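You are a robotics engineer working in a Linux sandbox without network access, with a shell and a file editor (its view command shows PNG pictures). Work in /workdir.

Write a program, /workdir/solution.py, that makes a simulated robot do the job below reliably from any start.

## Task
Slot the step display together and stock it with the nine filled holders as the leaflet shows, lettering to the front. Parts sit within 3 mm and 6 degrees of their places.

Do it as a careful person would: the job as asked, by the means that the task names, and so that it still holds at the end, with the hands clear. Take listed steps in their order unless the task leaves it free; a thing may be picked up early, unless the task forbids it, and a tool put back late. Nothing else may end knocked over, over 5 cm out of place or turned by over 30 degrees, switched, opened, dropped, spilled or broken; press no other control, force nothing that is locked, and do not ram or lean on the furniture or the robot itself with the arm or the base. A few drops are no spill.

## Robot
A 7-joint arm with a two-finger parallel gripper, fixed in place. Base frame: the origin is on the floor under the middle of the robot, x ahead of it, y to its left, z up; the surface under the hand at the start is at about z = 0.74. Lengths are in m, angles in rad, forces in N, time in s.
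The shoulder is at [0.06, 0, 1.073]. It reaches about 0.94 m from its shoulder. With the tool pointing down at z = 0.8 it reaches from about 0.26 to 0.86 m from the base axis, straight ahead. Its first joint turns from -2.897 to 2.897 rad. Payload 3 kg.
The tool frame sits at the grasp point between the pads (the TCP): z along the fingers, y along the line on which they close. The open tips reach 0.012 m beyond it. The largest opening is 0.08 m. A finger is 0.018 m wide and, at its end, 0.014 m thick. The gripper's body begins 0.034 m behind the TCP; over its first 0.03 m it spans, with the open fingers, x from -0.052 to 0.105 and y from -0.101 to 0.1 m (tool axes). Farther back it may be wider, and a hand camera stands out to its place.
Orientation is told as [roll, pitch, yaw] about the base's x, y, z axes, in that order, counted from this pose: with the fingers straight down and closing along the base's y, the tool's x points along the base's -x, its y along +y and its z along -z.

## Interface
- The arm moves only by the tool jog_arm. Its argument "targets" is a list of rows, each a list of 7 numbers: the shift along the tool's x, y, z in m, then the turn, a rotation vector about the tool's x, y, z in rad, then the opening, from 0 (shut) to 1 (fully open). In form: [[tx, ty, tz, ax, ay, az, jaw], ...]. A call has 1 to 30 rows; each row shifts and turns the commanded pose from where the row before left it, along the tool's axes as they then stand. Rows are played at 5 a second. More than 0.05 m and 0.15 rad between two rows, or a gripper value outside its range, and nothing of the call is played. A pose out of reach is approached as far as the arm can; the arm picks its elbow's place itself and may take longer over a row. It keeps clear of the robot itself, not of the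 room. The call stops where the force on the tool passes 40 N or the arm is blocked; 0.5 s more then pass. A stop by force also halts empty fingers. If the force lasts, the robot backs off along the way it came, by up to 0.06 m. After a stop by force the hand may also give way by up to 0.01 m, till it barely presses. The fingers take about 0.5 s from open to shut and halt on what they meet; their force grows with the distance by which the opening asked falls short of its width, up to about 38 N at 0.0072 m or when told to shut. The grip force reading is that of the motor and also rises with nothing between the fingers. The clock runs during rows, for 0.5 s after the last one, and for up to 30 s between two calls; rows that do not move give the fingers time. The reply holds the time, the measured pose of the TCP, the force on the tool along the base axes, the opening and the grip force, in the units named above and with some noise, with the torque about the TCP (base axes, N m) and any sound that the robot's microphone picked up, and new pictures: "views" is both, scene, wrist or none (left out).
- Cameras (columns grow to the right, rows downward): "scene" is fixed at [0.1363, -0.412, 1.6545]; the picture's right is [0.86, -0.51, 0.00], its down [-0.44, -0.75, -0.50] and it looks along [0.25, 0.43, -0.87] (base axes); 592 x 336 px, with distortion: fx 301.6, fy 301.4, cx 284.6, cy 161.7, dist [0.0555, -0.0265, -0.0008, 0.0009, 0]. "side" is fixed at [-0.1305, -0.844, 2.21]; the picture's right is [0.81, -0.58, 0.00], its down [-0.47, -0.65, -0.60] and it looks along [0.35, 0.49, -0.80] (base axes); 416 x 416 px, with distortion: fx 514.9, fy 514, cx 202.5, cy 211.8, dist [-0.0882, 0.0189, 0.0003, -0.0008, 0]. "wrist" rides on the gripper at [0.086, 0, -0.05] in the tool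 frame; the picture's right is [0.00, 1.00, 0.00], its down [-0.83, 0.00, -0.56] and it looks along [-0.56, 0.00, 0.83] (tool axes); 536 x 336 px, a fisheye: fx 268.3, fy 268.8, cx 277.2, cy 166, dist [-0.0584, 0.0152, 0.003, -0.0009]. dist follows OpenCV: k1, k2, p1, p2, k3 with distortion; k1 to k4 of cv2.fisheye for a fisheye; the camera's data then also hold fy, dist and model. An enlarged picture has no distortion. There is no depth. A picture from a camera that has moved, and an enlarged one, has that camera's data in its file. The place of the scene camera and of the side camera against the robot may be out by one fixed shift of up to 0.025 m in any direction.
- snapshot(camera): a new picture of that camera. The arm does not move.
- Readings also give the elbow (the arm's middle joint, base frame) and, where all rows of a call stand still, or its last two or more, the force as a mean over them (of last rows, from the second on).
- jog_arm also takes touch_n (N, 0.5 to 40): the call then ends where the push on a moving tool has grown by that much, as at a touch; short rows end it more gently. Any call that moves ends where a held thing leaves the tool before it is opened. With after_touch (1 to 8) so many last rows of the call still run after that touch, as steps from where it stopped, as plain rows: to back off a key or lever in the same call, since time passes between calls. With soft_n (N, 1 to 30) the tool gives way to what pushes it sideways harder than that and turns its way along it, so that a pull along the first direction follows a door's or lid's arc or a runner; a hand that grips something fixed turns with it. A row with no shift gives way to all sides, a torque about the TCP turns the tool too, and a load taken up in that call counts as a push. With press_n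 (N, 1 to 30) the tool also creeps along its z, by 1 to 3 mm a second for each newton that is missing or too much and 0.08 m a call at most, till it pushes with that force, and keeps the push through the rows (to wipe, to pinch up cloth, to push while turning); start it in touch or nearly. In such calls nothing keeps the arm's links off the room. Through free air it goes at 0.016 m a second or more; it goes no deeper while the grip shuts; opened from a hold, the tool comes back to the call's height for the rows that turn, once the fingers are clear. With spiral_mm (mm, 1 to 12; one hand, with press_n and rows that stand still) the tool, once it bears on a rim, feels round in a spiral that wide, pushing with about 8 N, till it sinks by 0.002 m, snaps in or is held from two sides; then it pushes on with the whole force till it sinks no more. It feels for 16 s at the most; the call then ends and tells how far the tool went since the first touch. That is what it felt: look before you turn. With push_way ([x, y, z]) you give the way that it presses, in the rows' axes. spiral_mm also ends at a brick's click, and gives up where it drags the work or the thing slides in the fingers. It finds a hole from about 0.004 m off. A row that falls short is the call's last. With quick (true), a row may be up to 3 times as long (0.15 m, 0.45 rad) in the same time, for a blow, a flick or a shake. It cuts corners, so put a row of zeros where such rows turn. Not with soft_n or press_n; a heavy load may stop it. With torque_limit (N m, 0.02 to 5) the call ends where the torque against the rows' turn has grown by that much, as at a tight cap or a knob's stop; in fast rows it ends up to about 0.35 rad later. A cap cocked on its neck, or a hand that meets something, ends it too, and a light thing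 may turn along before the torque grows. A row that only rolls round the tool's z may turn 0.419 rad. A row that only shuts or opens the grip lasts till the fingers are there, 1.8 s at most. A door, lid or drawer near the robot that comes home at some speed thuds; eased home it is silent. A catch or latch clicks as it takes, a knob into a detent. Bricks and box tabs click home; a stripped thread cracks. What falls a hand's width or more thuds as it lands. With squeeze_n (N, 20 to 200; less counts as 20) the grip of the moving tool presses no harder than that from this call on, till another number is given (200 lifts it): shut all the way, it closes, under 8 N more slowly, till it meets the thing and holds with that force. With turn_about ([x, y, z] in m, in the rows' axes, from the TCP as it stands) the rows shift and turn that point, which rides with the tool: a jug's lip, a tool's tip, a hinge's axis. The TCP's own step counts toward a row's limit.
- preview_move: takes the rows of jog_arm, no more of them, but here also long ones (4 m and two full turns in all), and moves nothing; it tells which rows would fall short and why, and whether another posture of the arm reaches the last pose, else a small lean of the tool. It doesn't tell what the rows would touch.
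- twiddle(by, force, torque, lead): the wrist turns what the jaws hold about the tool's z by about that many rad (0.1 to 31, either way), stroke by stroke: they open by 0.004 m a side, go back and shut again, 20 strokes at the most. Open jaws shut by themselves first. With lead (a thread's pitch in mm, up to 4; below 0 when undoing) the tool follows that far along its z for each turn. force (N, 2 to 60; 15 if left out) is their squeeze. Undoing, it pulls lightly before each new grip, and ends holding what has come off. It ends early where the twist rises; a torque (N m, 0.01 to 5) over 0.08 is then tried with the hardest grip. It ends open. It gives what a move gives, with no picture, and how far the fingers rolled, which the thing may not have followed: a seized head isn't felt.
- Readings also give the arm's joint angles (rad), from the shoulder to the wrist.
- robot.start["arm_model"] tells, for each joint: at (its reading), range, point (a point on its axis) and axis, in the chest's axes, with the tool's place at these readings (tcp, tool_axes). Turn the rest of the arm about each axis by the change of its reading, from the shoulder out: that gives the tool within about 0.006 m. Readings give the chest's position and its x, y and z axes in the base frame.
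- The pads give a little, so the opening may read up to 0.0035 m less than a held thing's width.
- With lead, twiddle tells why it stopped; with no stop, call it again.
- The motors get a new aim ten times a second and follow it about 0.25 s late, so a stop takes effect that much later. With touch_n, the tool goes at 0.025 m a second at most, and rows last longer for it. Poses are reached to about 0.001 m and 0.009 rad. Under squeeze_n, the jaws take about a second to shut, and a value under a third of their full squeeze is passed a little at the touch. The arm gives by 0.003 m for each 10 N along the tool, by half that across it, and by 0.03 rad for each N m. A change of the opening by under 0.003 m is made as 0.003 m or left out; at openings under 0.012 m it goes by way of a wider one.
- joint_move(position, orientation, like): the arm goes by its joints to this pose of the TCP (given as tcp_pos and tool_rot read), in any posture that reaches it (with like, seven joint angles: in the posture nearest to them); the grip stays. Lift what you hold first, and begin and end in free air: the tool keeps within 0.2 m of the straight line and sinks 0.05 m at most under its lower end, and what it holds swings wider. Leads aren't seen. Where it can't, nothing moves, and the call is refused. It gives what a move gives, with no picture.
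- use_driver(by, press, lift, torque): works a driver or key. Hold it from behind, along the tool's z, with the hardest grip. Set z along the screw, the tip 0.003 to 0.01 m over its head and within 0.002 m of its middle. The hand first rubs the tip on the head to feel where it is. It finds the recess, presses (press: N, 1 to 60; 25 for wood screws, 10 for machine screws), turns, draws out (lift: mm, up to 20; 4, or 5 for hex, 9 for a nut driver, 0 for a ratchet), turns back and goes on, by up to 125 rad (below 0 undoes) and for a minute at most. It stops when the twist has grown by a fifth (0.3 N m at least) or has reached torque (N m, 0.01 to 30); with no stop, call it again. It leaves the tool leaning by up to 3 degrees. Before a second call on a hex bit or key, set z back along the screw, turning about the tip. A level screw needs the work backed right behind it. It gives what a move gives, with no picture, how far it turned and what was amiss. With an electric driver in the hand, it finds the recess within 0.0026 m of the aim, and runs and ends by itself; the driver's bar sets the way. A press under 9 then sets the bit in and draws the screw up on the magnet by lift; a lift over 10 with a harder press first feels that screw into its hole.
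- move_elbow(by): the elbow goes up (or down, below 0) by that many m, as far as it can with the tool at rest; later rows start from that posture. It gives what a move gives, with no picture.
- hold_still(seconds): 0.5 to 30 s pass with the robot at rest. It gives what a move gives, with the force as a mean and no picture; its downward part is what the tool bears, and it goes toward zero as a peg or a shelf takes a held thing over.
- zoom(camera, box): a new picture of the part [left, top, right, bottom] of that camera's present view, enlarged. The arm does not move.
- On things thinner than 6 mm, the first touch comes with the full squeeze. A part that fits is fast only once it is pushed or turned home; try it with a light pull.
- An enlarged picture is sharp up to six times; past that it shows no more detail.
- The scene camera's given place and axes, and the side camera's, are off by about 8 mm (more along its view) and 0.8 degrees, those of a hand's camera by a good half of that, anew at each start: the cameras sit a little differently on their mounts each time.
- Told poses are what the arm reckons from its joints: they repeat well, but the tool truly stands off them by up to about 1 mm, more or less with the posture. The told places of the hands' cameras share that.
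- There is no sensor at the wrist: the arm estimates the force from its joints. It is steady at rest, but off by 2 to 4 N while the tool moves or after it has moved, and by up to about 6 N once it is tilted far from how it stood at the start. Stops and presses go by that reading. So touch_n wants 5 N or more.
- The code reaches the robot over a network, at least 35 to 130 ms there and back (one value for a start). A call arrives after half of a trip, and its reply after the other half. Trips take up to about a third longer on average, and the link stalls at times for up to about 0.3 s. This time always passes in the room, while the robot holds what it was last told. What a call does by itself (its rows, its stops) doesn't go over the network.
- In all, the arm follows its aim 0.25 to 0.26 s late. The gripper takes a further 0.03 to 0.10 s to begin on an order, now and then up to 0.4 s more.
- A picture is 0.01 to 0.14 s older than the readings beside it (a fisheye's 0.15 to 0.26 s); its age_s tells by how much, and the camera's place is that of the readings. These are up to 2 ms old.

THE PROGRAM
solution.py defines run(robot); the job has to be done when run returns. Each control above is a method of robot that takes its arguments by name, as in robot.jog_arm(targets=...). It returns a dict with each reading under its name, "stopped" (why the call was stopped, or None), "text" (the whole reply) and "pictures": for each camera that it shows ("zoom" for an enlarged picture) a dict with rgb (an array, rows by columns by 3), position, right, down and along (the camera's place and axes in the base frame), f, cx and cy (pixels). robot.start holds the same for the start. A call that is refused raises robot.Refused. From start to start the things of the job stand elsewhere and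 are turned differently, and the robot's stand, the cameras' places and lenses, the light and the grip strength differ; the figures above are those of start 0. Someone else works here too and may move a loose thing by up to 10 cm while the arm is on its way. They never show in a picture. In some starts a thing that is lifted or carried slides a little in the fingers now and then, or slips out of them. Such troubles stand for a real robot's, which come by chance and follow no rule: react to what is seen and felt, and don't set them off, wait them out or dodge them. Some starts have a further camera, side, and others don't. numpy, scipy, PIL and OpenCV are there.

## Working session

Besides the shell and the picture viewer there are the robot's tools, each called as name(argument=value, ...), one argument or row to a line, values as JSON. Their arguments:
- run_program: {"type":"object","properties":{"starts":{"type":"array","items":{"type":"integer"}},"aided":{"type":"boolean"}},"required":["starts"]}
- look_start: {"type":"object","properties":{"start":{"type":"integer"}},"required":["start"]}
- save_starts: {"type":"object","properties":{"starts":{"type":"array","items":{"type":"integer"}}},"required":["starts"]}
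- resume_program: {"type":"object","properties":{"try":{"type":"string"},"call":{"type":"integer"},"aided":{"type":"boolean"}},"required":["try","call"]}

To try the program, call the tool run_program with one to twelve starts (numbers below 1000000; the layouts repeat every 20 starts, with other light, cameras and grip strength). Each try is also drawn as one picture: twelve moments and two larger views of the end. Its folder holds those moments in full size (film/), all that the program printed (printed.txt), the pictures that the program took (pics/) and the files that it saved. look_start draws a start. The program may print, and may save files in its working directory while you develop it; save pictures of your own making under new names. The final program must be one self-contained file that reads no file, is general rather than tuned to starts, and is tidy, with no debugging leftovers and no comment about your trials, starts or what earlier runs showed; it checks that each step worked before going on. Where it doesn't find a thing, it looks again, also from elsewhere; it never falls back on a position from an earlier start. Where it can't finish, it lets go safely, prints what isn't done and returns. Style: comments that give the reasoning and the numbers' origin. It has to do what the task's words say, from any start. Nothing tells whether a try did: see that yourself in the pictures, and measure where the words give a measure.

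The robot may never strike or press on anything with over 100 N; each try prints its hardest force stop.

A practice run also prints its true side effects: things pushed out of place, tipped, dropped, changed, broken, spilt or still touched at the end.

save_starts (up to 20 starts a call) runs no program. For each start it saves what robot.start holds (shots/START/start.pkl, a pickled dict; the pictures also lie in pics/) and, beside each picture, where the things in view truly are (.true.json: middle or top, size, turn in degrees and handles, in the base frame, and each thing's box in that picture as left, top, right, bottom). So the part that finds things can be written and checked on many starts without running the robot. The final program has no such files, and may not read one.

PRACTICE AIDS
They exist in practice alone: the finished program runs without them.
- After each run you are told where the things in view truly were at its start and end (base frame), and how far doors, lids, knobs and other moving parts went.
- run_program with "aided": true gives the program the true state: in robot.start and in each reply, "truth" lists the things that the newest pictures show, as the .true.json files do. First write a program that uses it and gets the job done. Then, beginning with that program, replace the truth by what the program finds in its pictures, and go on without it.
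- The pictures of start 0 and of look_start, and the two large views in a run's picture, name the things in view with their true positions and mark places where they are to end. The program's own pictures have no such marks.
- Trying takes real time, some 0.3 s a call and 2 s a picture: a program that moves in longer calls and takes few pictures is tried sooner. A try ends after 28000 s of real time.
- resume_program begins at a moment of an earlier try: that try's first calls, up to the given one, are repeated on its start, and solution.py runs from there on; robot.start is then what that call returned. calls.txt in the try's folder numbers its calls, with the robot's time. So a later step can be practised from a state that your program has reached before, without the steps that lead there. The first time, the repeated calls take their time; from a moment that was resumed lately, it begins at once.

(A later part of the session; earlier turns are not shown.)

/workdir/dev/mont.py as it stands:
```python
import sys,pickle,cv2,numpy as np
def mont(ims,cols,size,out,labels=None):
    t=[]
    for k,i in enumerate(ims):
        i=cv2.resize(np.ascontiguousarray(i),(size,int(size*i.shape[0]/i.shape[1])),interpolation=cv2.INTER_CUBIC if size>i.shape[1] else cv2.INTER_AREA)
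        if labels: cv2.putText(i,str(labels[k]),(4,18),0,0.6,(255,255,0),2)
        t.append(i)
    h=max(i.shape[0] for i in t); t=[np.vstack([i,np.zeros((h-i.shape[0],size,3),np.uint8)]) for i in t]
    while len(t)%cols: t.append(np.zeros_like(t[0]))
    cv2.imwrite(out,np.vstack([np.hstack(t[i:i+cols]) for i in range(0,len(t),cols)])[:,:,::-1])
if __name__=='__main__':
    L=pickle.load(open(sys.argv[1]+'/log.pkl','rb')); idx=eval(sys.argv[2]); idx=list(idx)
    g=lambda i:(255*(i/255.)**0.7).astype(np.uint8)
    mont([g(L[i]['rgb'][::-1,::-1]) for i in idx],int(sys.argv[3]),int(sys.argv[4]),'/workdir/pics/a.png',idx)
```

```bash
cd /workdir && cat src/g_job.py; cat dev/log.py dev/exp2.py dev/ed.py dev/rep.py
```

```text
# --------------------------------------------------------------------- job


class Seat:
    """A place in the display, in the base's frame, and what belongs there."""

    def __init__(self, name, shape, colour, position):
        self.name, self.shape, self.colour, self.pose = name, shape, colour, pose(position)


def leaflet_steps():
    """The leaflet's steps after the first, which is the base as it lies."""
    tiers = list(zip(("front", "middle", "back"), STEP_X, STEP_Z))
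    panels = [Seat(f"{side} side panel", PANEL, "plain", (0, y, 0))
              for side, y in (("right", -PANEL_Y), ("left", PANEL_Y))]
    # Rails go in from the front, so that the palm never hangs over a higher one.
    rails = [Seat(f"{tier} rail", RAIL, colour, (x + NOTCH_X, 0, z))
             for (tier, x, z), colour in zip(tiers, ("green", "plain", "plain"))]
    # Shelves go on from the back, which leaves the panels in the camera's view.
    shelves = [Seat(f"{tier} shelf", SHELF, "plain", (x, 0, z + SHELF_THICKNESS)) for tier, x, z in tiers[::-1]]
    rows = [[Seat(f"{colour} holder ({tier} {side})", HOLDER, colour, (x, y, z + SHELF_THICKNESS - POCKET_DEPTH))
             for side, y in zip(("right", "centre", "left"), POCKET_Y)]
            for (tier, x, z), colour in zip(tiers[::-1], ("yellow", "blue", "pink"))]
    return [panels, rails, shelves, *rows]


class Handling:
    """How a kind of part is gripped and put in.

    grasps are tool poses in its frame, width is what the fingers close on
    and opening what they let go to. It goes in by depth, aimed within the
    tolerance, and at each of the offsets in turn where it doesn't go.
    """

    def __init__(self, grasps, width, opening, depth, tolerance, offsets):
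        self.grasps, self.width, self.opening = grasps, width, opening
        self.depth, self.tolerance, self.offsets = depth, tolerance, offsets


QUARTER = np.pi / 2
ACROSS = [(0, y) for y in (0, 0, 0.3, -0.3, 0, 0.55, -0.55, 0.2, -0.2, 0.8, -0.8)]
AROUND = [(0, 0)] * 2 + [(size * x, size * y) for size in (0.7, 1.4)
                         for x, y in ((0, 1), (0, -1), (1, 0), (-1, 0))]
HANDLING = {
    PANEL: Handling([tool_pose((56, 0, 72), 0, pitch) for pitch in (0.15, 0.3, 0.0, 0.45)], 6, 20, 8,
                    (0.4, 0.13, 1.0, 0.005, 0.005, 0.0016), ACROSS),
    RAIL: Handling([tool_pose((0, -side * 25, -9), side * QUARTER, 0.25) for side in (1, -1)], 4, 14, 26,
                   (0.3, 0.3, 1.0, 0.005, 0.006, 0.003), AROUND),
    SHELF: Handling([tool_pose((0, 0, 7.3), 0)], 63, 75, 8.5,
                    (0.35, 0.15, 1.0, 0.005, 0.008, 0.003), ACROSS),
    HOLDER: Handling([tool_pose((HEADER_X, 0, 112.5), side * QUARTER) for side in (1, -1)], 1, 9, POCKET_DEPTH,
                     (0.3, 0.3, 1.0, 0.008, 0.008, 0.007), AROUND),
}
RACK_DEPTH = 14.0       # the racks that the panels and rails come in are lower than this


class Job(Bench):
    def __init__(self, robot):
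        super().__init__(robot)
        self.steps = leaflet_steps()
        self.origin = None      # where the held part was taken from

    def free_seats(self):
        """For each of the leaflet's unfinished steps, the seats still to fill."""
        filled = [part.seat for part in self.seated]
        return [seats for step in self.steps if (seats := [seat for seat in step if seat not in filled])]

    def grasps(self, part, place, obstacles=()):
        """The ways to take a part and bring it to a place, easiest first."""
        handling = HANDLING[part.shape]

        def effort(grasp):
            return max(strain(raised(frame @ grasp, lift)) for frame in (part.pose, place) for lift in (0, 60))

        return [grasp for grasp in sorted(handling.grasps, key=effort) if effort(grasp) < 1
                and hand_fits(part.pose @ grasp, handling.opening, [*self.without(part), *obstacles], 2)]

    def choose(self, seats):
        """A loose part for one of the seats, its grasp and that seat."""
        shape = seats[0].shape
        parts = [part for part in self.loose if part.shape is shape and part.colour == seats[0].colour]
        # The nearest go first and so make room; but the right slot is the
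        # easier to reach, so it gets the panel that is harder to.
        parts.sort(key=lambda part: norm(part.middle - self.base.middle), reverse=shape is PANEL)
        parts.sort(key=lambda part: not overlapping(part, self.base))
        for part in parts:
            for grasp in self.grasps(part, self.base.pose @ seats[0].pose):
                # A row of holders fills towards the camera, which so sees the free pocket.
                return part, grasp, seats[-1 if shape is HOLDER and (grasp @ MOUNT)[1, 3] < 0 else 0]
        raise Setback(f"no part for the {seats[0].name} is in sight and in reach")

    def pick(self, part, grasp):
        arm, handling = self.arm, HANDLING[part.shape]
        arm.opening = max(handling.opening, 14)
        clear = part.shape.corners[:, 2].max() - grasp[2, 3] + 20
        above = raised(part.pose @ grasp, clear + 10)
        self.travel(above)
        self.lower(above)
        picture = arm.look(part.corners)
        found = locate(part, [picture], self.parts, (6, 6, 0, 0, 0, 0.08), RESTING)
        note(" pick", found.support, difference(part.pose, found.pose) * U)  #D
        if found.support < SEEN:
            raise Setback(f"the {part.shape.name} isn't where it was seen")
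        part.pose = found.pose
        if part.shape is HOLDER and read_holder(part, [picture], self.parts)[0] != part.colour:
            note("!! colour", part.colour, read_holder(part, [picture], self.parts))  #D
        arm.align(raised(part.pose @ grasp, clear), (0.8, 0.5, 2, 0.01, 0.01, 0.007))
        arm.rise((part.pose @ grasp - arm.tool)[2, 3], step=4, touch_n=TOUCH_N)
        note(" down", difference(arm.tool, part.pose @ grasp) * U, arm.reply["force"])  #D
        if (arm.tool - part.pose @ grasp)[2, 3] > 2:
            raise Setback(f"the fingers don't get round the {part.shape.name}")
        arm.set_opening(0)
        note(" shut", arm.gap, arm.reply["finger_force"], arm.reply["force"])  #D
        self.held, self.grip, self.origin = part, inverse(arm.tool) @ part.pose, part.pose
        try:
            self.measure_grip(arm.look(part.corners, margin=25))
        except Setback:
            self.let_go()
            raise
        arm.rise(RACK_DEPTH + 6, step=8)

    def holding(self):
        return self.held is not None and self.arm.gap > 0.4 * HANDLING[self.held.shape].width

    def measure_grip(self, picture):
        """See where the held part is: it may have slid or swung between the pads."""
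        shape, tool, others = self.held.shape, picture.tool, self.without(self.held)
        if not self.holding():
            raise Setback(f"the {shape.name} isn't between the fingers")

        def fit(start):
            part = refine(Part(shape, start), [picture], others, tool, start, (0.5, 0.5, 0.5, 0.005, 0.006, 0.004))
            # A slide needs better proof than none; a swing or a slide upwards still better.
            change = difference(tool, part.pose @ inverse(self.grip))
            part.support -= (min(0.015 * norm(change[[0, 2]]), 0.03) + min(2 * abs(change[4]), 0.04)
                             + 0.006 * max(-change[2], 0))
            return part

        found = unmoved = fit(tool @ self.grip)
        searches = [(0, (30, 0, 30, 0, 0, 0))]
        searches += [(swing, (12, 0, 12, 0, 0.08, 0)) for swing in sorted(np.linspace(-0.6, 0.6, 9), key=abs)]
        for swing, span in searches:
            if swing and found is unmoved and found.support > 0.65:
                break
            rough = locate(Part(shape, tool @ pose(turn=(0, swing, 0)) @ self.grip), [picture], others,
                           span, (20, 0.5, 20, 0.005, 0.005 + span[4], 0.004), tool)
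            # Along the line of sight one edge is easily taken for the next.
            sight = rough.middle - picture.pose[:3, 3]
            found = best([found, *(fit(pose(shift * sight / norm(sight)) @ rough.pose) for shift in range(-6, 7, 2))])
        note("  grip", found.support, difference(tool, found.pose @ inverse(self.grip)) * U, self.arm.gap, "MOVED" * bool((abs(difference(tool, found.pose @ inverse(self.grip)) * U) > [2, 2, 2, 20, 20, 20]).any()))  #D
        if found.support < SEEN:
            raise Setback(f"the {shape.name} isn't held as it should be")
        self.held.pose, self.grip = found.pose, inverse(tool) @ found.pose

    def measure_seat(self, seat, picture):
        """The seat's pose, from the parts that it is cut into.

        Seat and held part are measured in one picture, so that the errors of
        the arm and of the camera's mount cancel.
        """
        if seat.shape is HOLDER:
            members = [part for part in self.seated if part.shape is SHELF and part.seat.pose[0, 3] == seat.pose[0, 3]]
        else:
            members = [part for part in self.seated if part.shape is PANEL and seat.shape is not PANEL]
            members += [self.base] * (seat.shape is not SHELF)
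        found = self.fit_display(members, [picture], (3, 3, 0, 0, 0, 0), (1, 1, 0.3, 0.002, 0.002, 0.003),
                                 self.base.pose @ seat.pose)
        note("  seat", found.support, difference(self.base.pose @ seat.pose, found.pose @ seat.pose) * U)  #D
        if found.support < GLIMPSED:
            raise Setback(f"the place of the {seat.name} isn't seen clearly")
        return found.pose @ seat.pose

    def look_at_load(self, points):
        """A picture of the held part and the points; it updates the grip."""
        load = transform(self.arm.tool @ self.grip, self.held.shape.corners)
        picture = self.arm.look(np.vstack([load, points]), margin=40)
        self.measure_grip(picture)
        return picture

    def sink(self, place, depth, offset):
        """One try at lowering the held part into a place. Tells whether it got there."""
        arm = self.arm
        arm.align(place @ pose((*offset, depth + 2.5)), HANDLING[self.held.shape].tolerance, self.grip)
        arm.rise((place - arm.tool @ self.grip)[2, 3] - 0.7, step=1.5, touch_n=TOUCH_N)
        note(" sink", offset, difference(place, arm.tool @ self.grip) * U, arm.reply["force"])  #D
        if (arm.tool @ self.grip - place)[2, 3] < 2.5:
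            # Caught at one end, a part would have given way in the fingers.
            self.look_at_load(place[None, :3, 3])
            proud = transform(inverse(place), self.held.corners) - self.held.shape.corners
            note("  proud", proud[:, 2].min(), proud[:, 2].max())  #D
            if proud[:, 2].max() < min(0.45 * depth + 0.5, 4):
                return True
        arm.rise((place - arm.tool @ self.grip)[2, 3] + depth + 6, step=6)
        return False

    def let_go(self):
        part, self.held = self.held, None
        # Fingers that have shut on nothing may be in a pocket, so they rise first.
        if self.arm.gap > 0.4:
            self.arm.set_opening(self.arm.gap + HANDLING[part.shape].opening - HANDLING[part.shape].width)
        self.arm.rise(45, step=15)
        return part

    def set_down(self, place):
        """Stand the held part on the mat, or back in its rack."""
        try:
            self.travel(raised(place, RACK_DEPTH + 10) @ inverse(self.grip))
            self.look_at_load(place[None, :3, 3])
            self.lower(raised(place, RACK_DEPTH + 10) @ inverse(self.grip))
            down = any(self.sink(place, RACK_DEPTH, offset) for offset in HANDLING[self.held.shape].offsets)
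        except Setback:
            down = False
        if not down and self.holding():
            self.arm.go(at_height(self.arm.tool, self.floor + 14), step=3, touch_n=TOUCH_N)
        self.let_go().pose = place

    def insert(self, seat):
        handling, nominal = HANDLING[seat.shape], self.grip
        # A panel would hide its own slot, so it is held beside it for the
        # picture. A shelf keeps off the next step, which is 1 behind it.
        hover = pose((-8 * (seat.shape is SHELF), -0.15 * seat.pose[1, 3] * (seat.shape is PANEL), handling.depth + 10))
        self.travel(self.base.pose @ seat.pose @ hover @ inverse(self.grip))
        before = self.base.pose @ inverse(self.grip)
        if not self.follow_display([self.look_at_load(self.base.corners)]):
            raise Setback("the display isn't where it was")
        place = self.base.pose @ seat.pose
        if norm(difference(nominal, self.grip)[3:]) > 0.25:
            raise Setback(f"the {seat.shape.name} has swung in the fingers")
        if abs(difference(before, self.base.pose @ inverse(self.grip))).max() > 2:
            self.travel(place @ hover @ inverse(self.grip))
        for offset in handling.offsets:
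            self.lower(place @ hover @ inverse(self.grip))
            place = self.measure_seat(seat, self.look_at_load(transform(place, seat.shape.corners)))
            if self.sink(place, handling.depth, offset):
                break
        else:
            raise Setback(f"the {seat.name} doesn't go in")
        part = self.let_go()
        part.pose, part.seat = self.base.pose @ seat.pose, seat
        self.check_seated(part, [self.arm.look(part.corners)], place)

    def check_seated(self, part, pictures, place):
        """A part that is out of its seat counts as loose again."""
        others = self.without(part)
        home = refine(Part(part.shape, place), pictures, others, place, place, (0.7, 0.7, 0.4, 0.004, 0.004, 0.01))
        found = locate(home, pictures, others, (4, 4, 8, 0, 0, 0), (3, 3, 3, 0.05, 0.05, 0.05))
        astray = norm(found.corners - home.corners).max() > 3 and found.support > home.support + 0.1
        note(" placed", home.support, found.support, difference(place, home.pose) * U, norm(found.corners - home.corners).max())  #D
        if astray or home.support < GLIMPSED:
            note("!! not seated")  #D

    def make_way(self):
        """Move the holders that the hand couldn't get at once the display is stocked."""
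        stock = [Part(HOLDER, self.base.pose @ seat.pose) for seats in self.free_seats() for seat in seats]
        for part in self.loose:
            if part.shape is not HOLDER or self.grasps(part, part.pose, stock):
                continue
            note("== make way")  #D
            shifts = sorted(itertools.product(range(-120, 121, 15), repeat=2), key=norm)
            for x, y in shifts:
                spot = Part(HOLDER, pose(part.pose[:3, 3], (0, 0, heading(self.base.pose))) @ pose((x, y, 0)))
                on_mat = (abs(transform(inverse(self.mat), spot.corners)[:, :2]) < np.divide(MAT_SIZE, 2) - 10).all()
                if ((on_mat or not (x or y)) and not any(overlapping(spot, other, 8) for other in self.without(part))
                        and any(hand_fits(spot.pose @ grasp, 14, stock) for grasp in HANDLING[HOLDER].grasps)
                        and (grasps := self.grasps(part, spot.pose))):
                    self.pick(part, grasps[0])
                    self.set_down(spot.pose)
                    break

    def inspect(self):
        """Check from two sides that the holders still stand in their pockets."""
        target = transform(self.base.pose, (0, 0, 110))
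        pictures = [self.view(target, 130, 260, heading(self.base.pose) + yaw, 0.1) for yaw in (0.9, -0.9)]
        self.follow_display(pictures)
        for part in self.seated:
            if part.shape is HOLDER:
                self.check_seated(part, pictures, part.pose)

    def take_stock(self, retry):
        if self.mat is None:
            self.find_mat()
        pictures = self.overview(retry)
        if self.base is None or not (self.follow_display(pictures) or self.seated):
            self.find_base(pictures)
        self.survey(pictures)

    def build(self):
        while steps := self.free_seats():
            if steps[0][0].shape is HOLDER:
                self.make_way()
            for board in self.loose:
                if board.colour == steps[0][0].colour == "green":
                    self.face_lettering_forward(board)
            part, grasp, seat = self.choose(steps[0])
            note("==", seat.name, self.arm.reply["time_s"])  #D
            self.pick(part, grasp)
            self.insert(seat)
        self.inspect()

    def free_hand(self):
        """After a setback: put back what is still held, and draw back."""
        if self.holding():
            self.set_down(self.origin)
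        self.held = None
        self.travel(self.arm.tool)

    def work(self):
        retry, most = 0, 0
        while retry < 6:
            try:
                if retry:
                    self.free_hand()
                self.take_stock(retry)
                self.build()
                return
            except Setback as reason:
                print("Setback:", reason)
                note("!! SETBACK", reason)  #D
                self.arm.glance()  #D
                retry, most = (1, len(self.seated)) if len(self.seated) > most else (retry + 1, most)
                if retry > 2: return  #D
        self.free_hand()


def run(robot):
    job = Job(robot)
    job.work()
    undone = [seat.name for seats in job.free_seats() for seat in seats]
    print("Not done: " + ", ".join(undone[:1]) if undone else "Done.")




# ---- dev logging
import pickle as _pk, time as _tm, traceback as _tb
U = np.array([1, 1, 1, 1e3, 1e3, 1e3]); _LOG = []; _PICS = []; _FITS = []; _N = [0]
def _f(x):
    if isinstance(x, (float, np.floating)): return '%.2f' % x
    if isinstance(x, (list, tuple, np.ndarray)): return '[' + ' '.join(_f(v) for v in x) + ']'
    return str(x)
def note(*a):
    with open('log.txt', 'a') as f: f.write('c%d p%d f%d ' % (_N[0], len(_PICS) - 1, len(_FITS) - 1) + ' '.join(map(_f, a)) + '\n')
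_pic = Arm.picture
def _picture(self, shot):
    p = _pic(self, shot); p.index = len(_PICS); d = dict(p.__dict__)
    d['parts'] = [(o.shape.name, o.pose.copy(), o.colour, o.seat.name if o.seat else None) for o in _JOB[0].parts] if _JOB else []; d['mat'] = _JOB[0].mat if _JOB else None
    d['rgb'] = cv2.imencode('.png', p.rgb)[1].tobytes(); _PICS.append(d); return p
Arm.picture = _picture
_loc = locate
def locate(part, pictures, others, span, spread, pivot=None):
    r = _loc(part, pictures, others, span, spread, pivot)
    _FITS.append(dict(shape=part.shape.name, custom=None if part.shape in (BASE, RAIL, SHELF, PANEL, HOLDER) else dict(part.shape.__dict__), start=part.pose.copy(), pics=[p.index for p in pictures], others=[(o.shape.name, o.pose.copy()) for o in others if o is not part],
                      span=span, spread=spread, pivot=pivot, pose=r.pose.copy(), support=r.support))
    return r
class _Robot:
    def __init__(s, r): s.r = r; s.start = r.start; s.Refused = r.Refused
    def __getattr__(s, n):
        def call(**k):
            _N[0] += 1; t = _tm.time(); o = getattr(s.r, n)(**k); _T[n] = _T.get(n, 0) + _tm.time() - t
            extra = {e: str(o[e])[:110] for e in set(o) - set(s.start) if not any(w in e for w in ('mean force', 'taken', 'joints allow', 'times; it', 'stopped in', 'stops so far'))}
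            if extra: note('!!', extra)
            if o.get('sound') or (o.get('stopped') and 'as much as was asked' not in str(o['stopped'])): note('!!', n, str(o.get('stopped'))[:130])
            if o.get('truth'): _TRUTH.append((len(_PICS), o['truth']))
            return o
        return call
_JOB = []; _ji = Job.__init__
def _init(self, robot): _ji(self, robot); _JOB.append(self)
Job.__init__ = _init
_TRUTH = []; _T = {}; _KEYS = set()
_run = run
def run(robot):
    t = _tm.time()
    try: _run(_Robot(robot))
    except Exception: note(_tb.format_exc()); print(_tb.format_exc()[-600:])
    note('real time', _tm.time() - t, _T)
    _pk.dump((_PICS, _FITS, _TRUTH), open('log.pkl', 'wb'))
def _work(self):
    self.take_stock(0); arm = self.arm
    NAMES = {SHELF: 'shelf', PANEL: 'panel', RAIL: ('rail', 'board'), HOLDER: 'holder'}
    def truth(part):
        names = NAMES[part.shape]; names = names if isinstance(names, tuple) else (names,)
        guess = transform(arm.tool @ self.grip, part.shape.corners).mean(axis=0)
        ts = [t for t in _TRUTH[-1][1] if any(n in t['name'] for n in names)]
        t = min(ts, key=lambda t: norm(1000 * np.array(t['centre']) - guess))
        return np.r_[1000 * np.array(t['centre']) - guess, t['tilt']]
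    kinds = [('width', SHELF, tool_pose((0, 0, -2), -QUARTER), 66), ('rail', RAIL, None, 14), ('holder', HOLDER, None, 14), ('panel', PANEL, None, 20),
             ('rib', SHELF, tool_pose((0, 0, 8), 0), 75), ('railmid', RAIL, tool_pose((0, 0, -12), QUARTER, 0), 14), ('deep', HOLDER, 'deep', 14)]
    gone = []
    for k in range(42):
        kind, shape, grasp, opening = kinds[k % 7]
        parts = [p for p in self.loose if p.shape is shape and p not in gone]
        if not parts: continue
        part = min(parts, key=lambda p: norm(p.middle[:2]))
        if grasp is None or isinstance(grasp, str):
            gs = self.grasps(part, part.pose)
            if not gs: gone.append(part); continue
            grasp = gs[0] if grasp is None else raised(gs[0], -22)
        HANDLING[shape].opening = opening; HANDLING[SHELF].width = 54 if kind == 'width' else 63
        T = []
        try:
            self.pick(part, grasp); home = self.origin; t0 = truth(part); T.append(t0)
            top = raised(arm.tool, 110); there = pose(self.base.pose[:3, 1] * (120 if shape in (HOLDER, RAIL) else -120)) @ top
            for goal in (top, there, top):
                try: arm.go(goal)
                finally: T.append(truth(part))
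            change = [(i, t.round(0)) for i, t in enumerate(T) if abs(t - (T[i - 1] if i else 0)).max() > 2]
            note('EXP', kind, arm.reply['finger_force'], change or '')
            if T[-1][3] > 12: gone.append(part); self.travel(tool_pose(transform(self.base.pose, (0, 0, 170)), heading(self.base.pose))); self.let_go(); continue
            self.grip = inverse(arm.tool) @ pose(T[-1][:3] * (abs(T[-1][:3]) > 2)) @ arm.tool @ self.grip
            arm.go(raised(home, 22) @ inverse(self.grip))
            arm.align(raised(home, 16), HANDLING[shape].tolerance, self.grip)
            arm.rise(-16.5, step=3, touch_n=8); self.let_go().pose = home
        except Setback as e:
            note('EXP', kind, 'LOST', str(e)[:45], [t.round(0) for t in T]); self.held = None; arm.rise(50); arm.glance()
            if T and T[-1][3] < 3:
                self.survey(self.overview(0)); gone = [p for p in self.loose if any(norm(p.middle - g.middle) < 5 for g in gone)]
            else: gone.append(part)
Job.work = _work
def _run(robot): Job(robot).work()
Job.measure_grip = lambda self, picture: None
def edit(p,*pairs):
    p='/workdir/src/'+p; s=open(p).read()
    for a,b in pairs:
        assert s.count(a)==1,(p,a,s.count(a))
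        s=s.replace(a,b)
    open(p,'w').write(s)
def span(p,first,last,new):
    p='/workdir/src/'+p; s=open(p).read(); i=s.index(first); j=s.index(last,i+1) if last else len(s)
    open(p,'w').write(s[:i]+new+s[j:])
from data import *
SH={s.name:s for s in (BASE,RAIL,SHELF,PANEL,HOLDER,*RACKS.values())}
def shp(f):
    if not f.get('custom'): return SH[f['shape']]
    s=Shape.__new__(Shape); s.__dict__.update(f['custom']); return s
class Run:
    def __init__(s,d):
        d=glob.glob(f'/workdir/runs/{d}')[0]; s.P,s.F,s.T=pickle.load(open(d+'/log.pkl','rb'))[:3]
    def pic(s,i): return mkpic(s.P[i])
    def fit(s,i):
        f=s.F[i]; return Part(shp(f),f['start']),[s.pic(k) for k in f['pics']],[Part(SH[n],p) for n,p in f['others']],f['span'],f['spread'],f['pivot']
    def show(s,*fs,sc=2,k=0):
        parts=[Part(shp(s.F[i]),s.F[i]['pose']) for i in fs]; _,pics,others,*_=s.fit(fs[0])
        others=[o for o in others if not any(o.shape is p.shape and norm(o.middle-p.middle)<10 for p in parts)]
        return draw(pics[k],parts,others,sc=sc)
    def raw(s,i): return (255*(s.pic(i).rgb[::-1,::-1]/255.)**.7).astype(np.uint8)
```

```bash
cd /workdir && grep -h " placed" runs/017_*/log.txt | awk '{print $5, $6, $NF}' | sort -n | head -12; echo; grep -h " placed" runs/017_*/log.txt | awk '{print $NF, $5, $6}' | sort -n | tail -12; echo; grep -h " pick " runs/017_*/log.txt | awk '{print $5}' | sort -n | head -8 | xargs; grep -h "real time" runs/017_*/log.txt | head -3; cat dev/data.py; cat dev/fake.py; sed -n 1,5p runs/017_start2001/calls.txt | cut -c1-200
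```

```text
0.54 0.61 1.00
0.54 0.64 4.94
0.56 0.59 3.42
0.56 0.65 1.30
0.56 0.71 2.10
0.57 0.65 3.57
0.57 0.66 3.15
0.57 0.68 1.48
0.57 0.69 1.14
0.58 0.64 2.77
0.58 0.76 5.43
0.60 0.59 6.91

4.11 0.75 0.75
4.69 0.85 0.72
4.94 0.54 0.64
5.04 0.83 0.86
5.43 0.58 0.76
5.60 0.74 0.68
5.78 0.68 0.75
5.80 0.82 0.85
6.77 0.70 0.79
6.91 0.60 0.59
7.20 0.79 0.75
8.17 0.81 0.62

0.58 0.62 0.62 0.62 0.66 0.69 0.71 0.71
c523 p122 f426 real time 1545.31 {'hold_still': 180.25733160972595, 'snapshot': 3.492016315460205, 'jog_arm': 861.1453523635864, 'zoom': 174.49010229110718}
c561 p131 f578 real time 1775.96 {'hold_still': 192.32997155189514, 'snapshot': 4.8185412883758545, 'jog_arm': 971.8333351612091, 'zoom': 187.3975658416748}
c526 p127 f515 real time 1701.82 {'hold_still': 195.7044084072113, 'snapshot': 4.848653316497803, 'jog_arm': 948.6828773021698, 'zoom': 181.1003293991089}
import sys,glob,pickle,importlib.util,json
import numpy as np, cv2
np.set_printoptions(suppress=True,linewidth=200,precision=2)
sys.path.insert(0,'/workdir/dev')
from mont import mont
exec(compile(''.join(open(f).read() for f in sorted(glob.glob('/workdir/src/*.py'))),'/tmp/all_src.py','exec'))
open('/tmp/all_src.py','w').write(''.join(open(f).read() for f in sorted(glob.glob('/workdir/src/*.py'))))
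def mkpic(d,err=None):
    p=Picture.__new__(Picture); p.__dict__.update(d)
    if isinstance(p.rgb,bytes): p.rgb=cv2.imdecode(np.frombuffer(p.rgb,np.uint8),1)
    if err is not None: p.error=err
    return p
def load(i):
    K,L=pickle.load(open(f'/workdir/runs/008_start{i}/log.pkl','rb')); err=np.eye(4); D={}
    for t,d in L: D.setdefault(t,[]).append(mkpic(d,err))
    return K,D,err
S8=[0,1,3,6,8,10,13,16,17,19]
def note(*a): print(*[np.round(x,2) if isinstance(x,(list,tuple,np.ndarray,float,np.floating)) else x for x in a])
U=np.array([1,1,1,1e3,1e3,1e3])
def draw(p,parts,others=(),sc=2,flip=True):
    im=cv2.resize(p.rgb,None,fx=sc,fy=sc,interpolation=cv2.INTER_CUBIC);im=(255*(im/255.)**0.7).astype(np.uint8)
    for k,part in enumerate(parts):
        pts,n,s=visible_edges(p,part,[o for o in [*parts,*others] if o is not part])
        for u in (p.project(pts)+.5)*sc-.5: cv2.circle(im,tuple((u*16).astype(int).tolist()),12,[(255,0,0),(0,255,0),(0,0,255),(255,0,255)][k%4],-1,cv2.LINE_AA,4)
    return im[::-1,::-1] if flip else im
# crude offline check for name errors
import subprocess,sys,ast,builtins
src=open('/workdir/solution.py').read(); t=ast.parse(src)
names={n.id for n in ast.walk(t) if isinstance(n,ast.Name) and isinstance(n.ctx,ast.Load)}
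defs={n.id for n in ast.walk(t) if isinstance(n,ast.Name) and not isinstance(n.ctx,ast.Load)}|{n.name for n in ast.walk(t) if isinstance(n,(ast.FunctionDef,ast.ClassDef,ast.ExceptHandler))}|{n.arg for n in ast.walk(t) if isinstance(n,ast.arg)}|{(a.asname or a.name) for n in ast.walk(t) if isinstance(n,(ast.Import,ast.ImportFrom)) for a in n.names}
print('undefined',names-defs-set(dir(builtins)))
attrs={n.attr for n in ast.walk(t) if isinstance(n,ast.Attribute)}
print('unused',{d for d in defs-names-attrs if d and not d.startswith('_')})
1 1.1 s hold_still
2 1.1 s snapshot
3 4.4 s jog_arm
4 5.4 s hold_still
5 5.5 s snapshot
```

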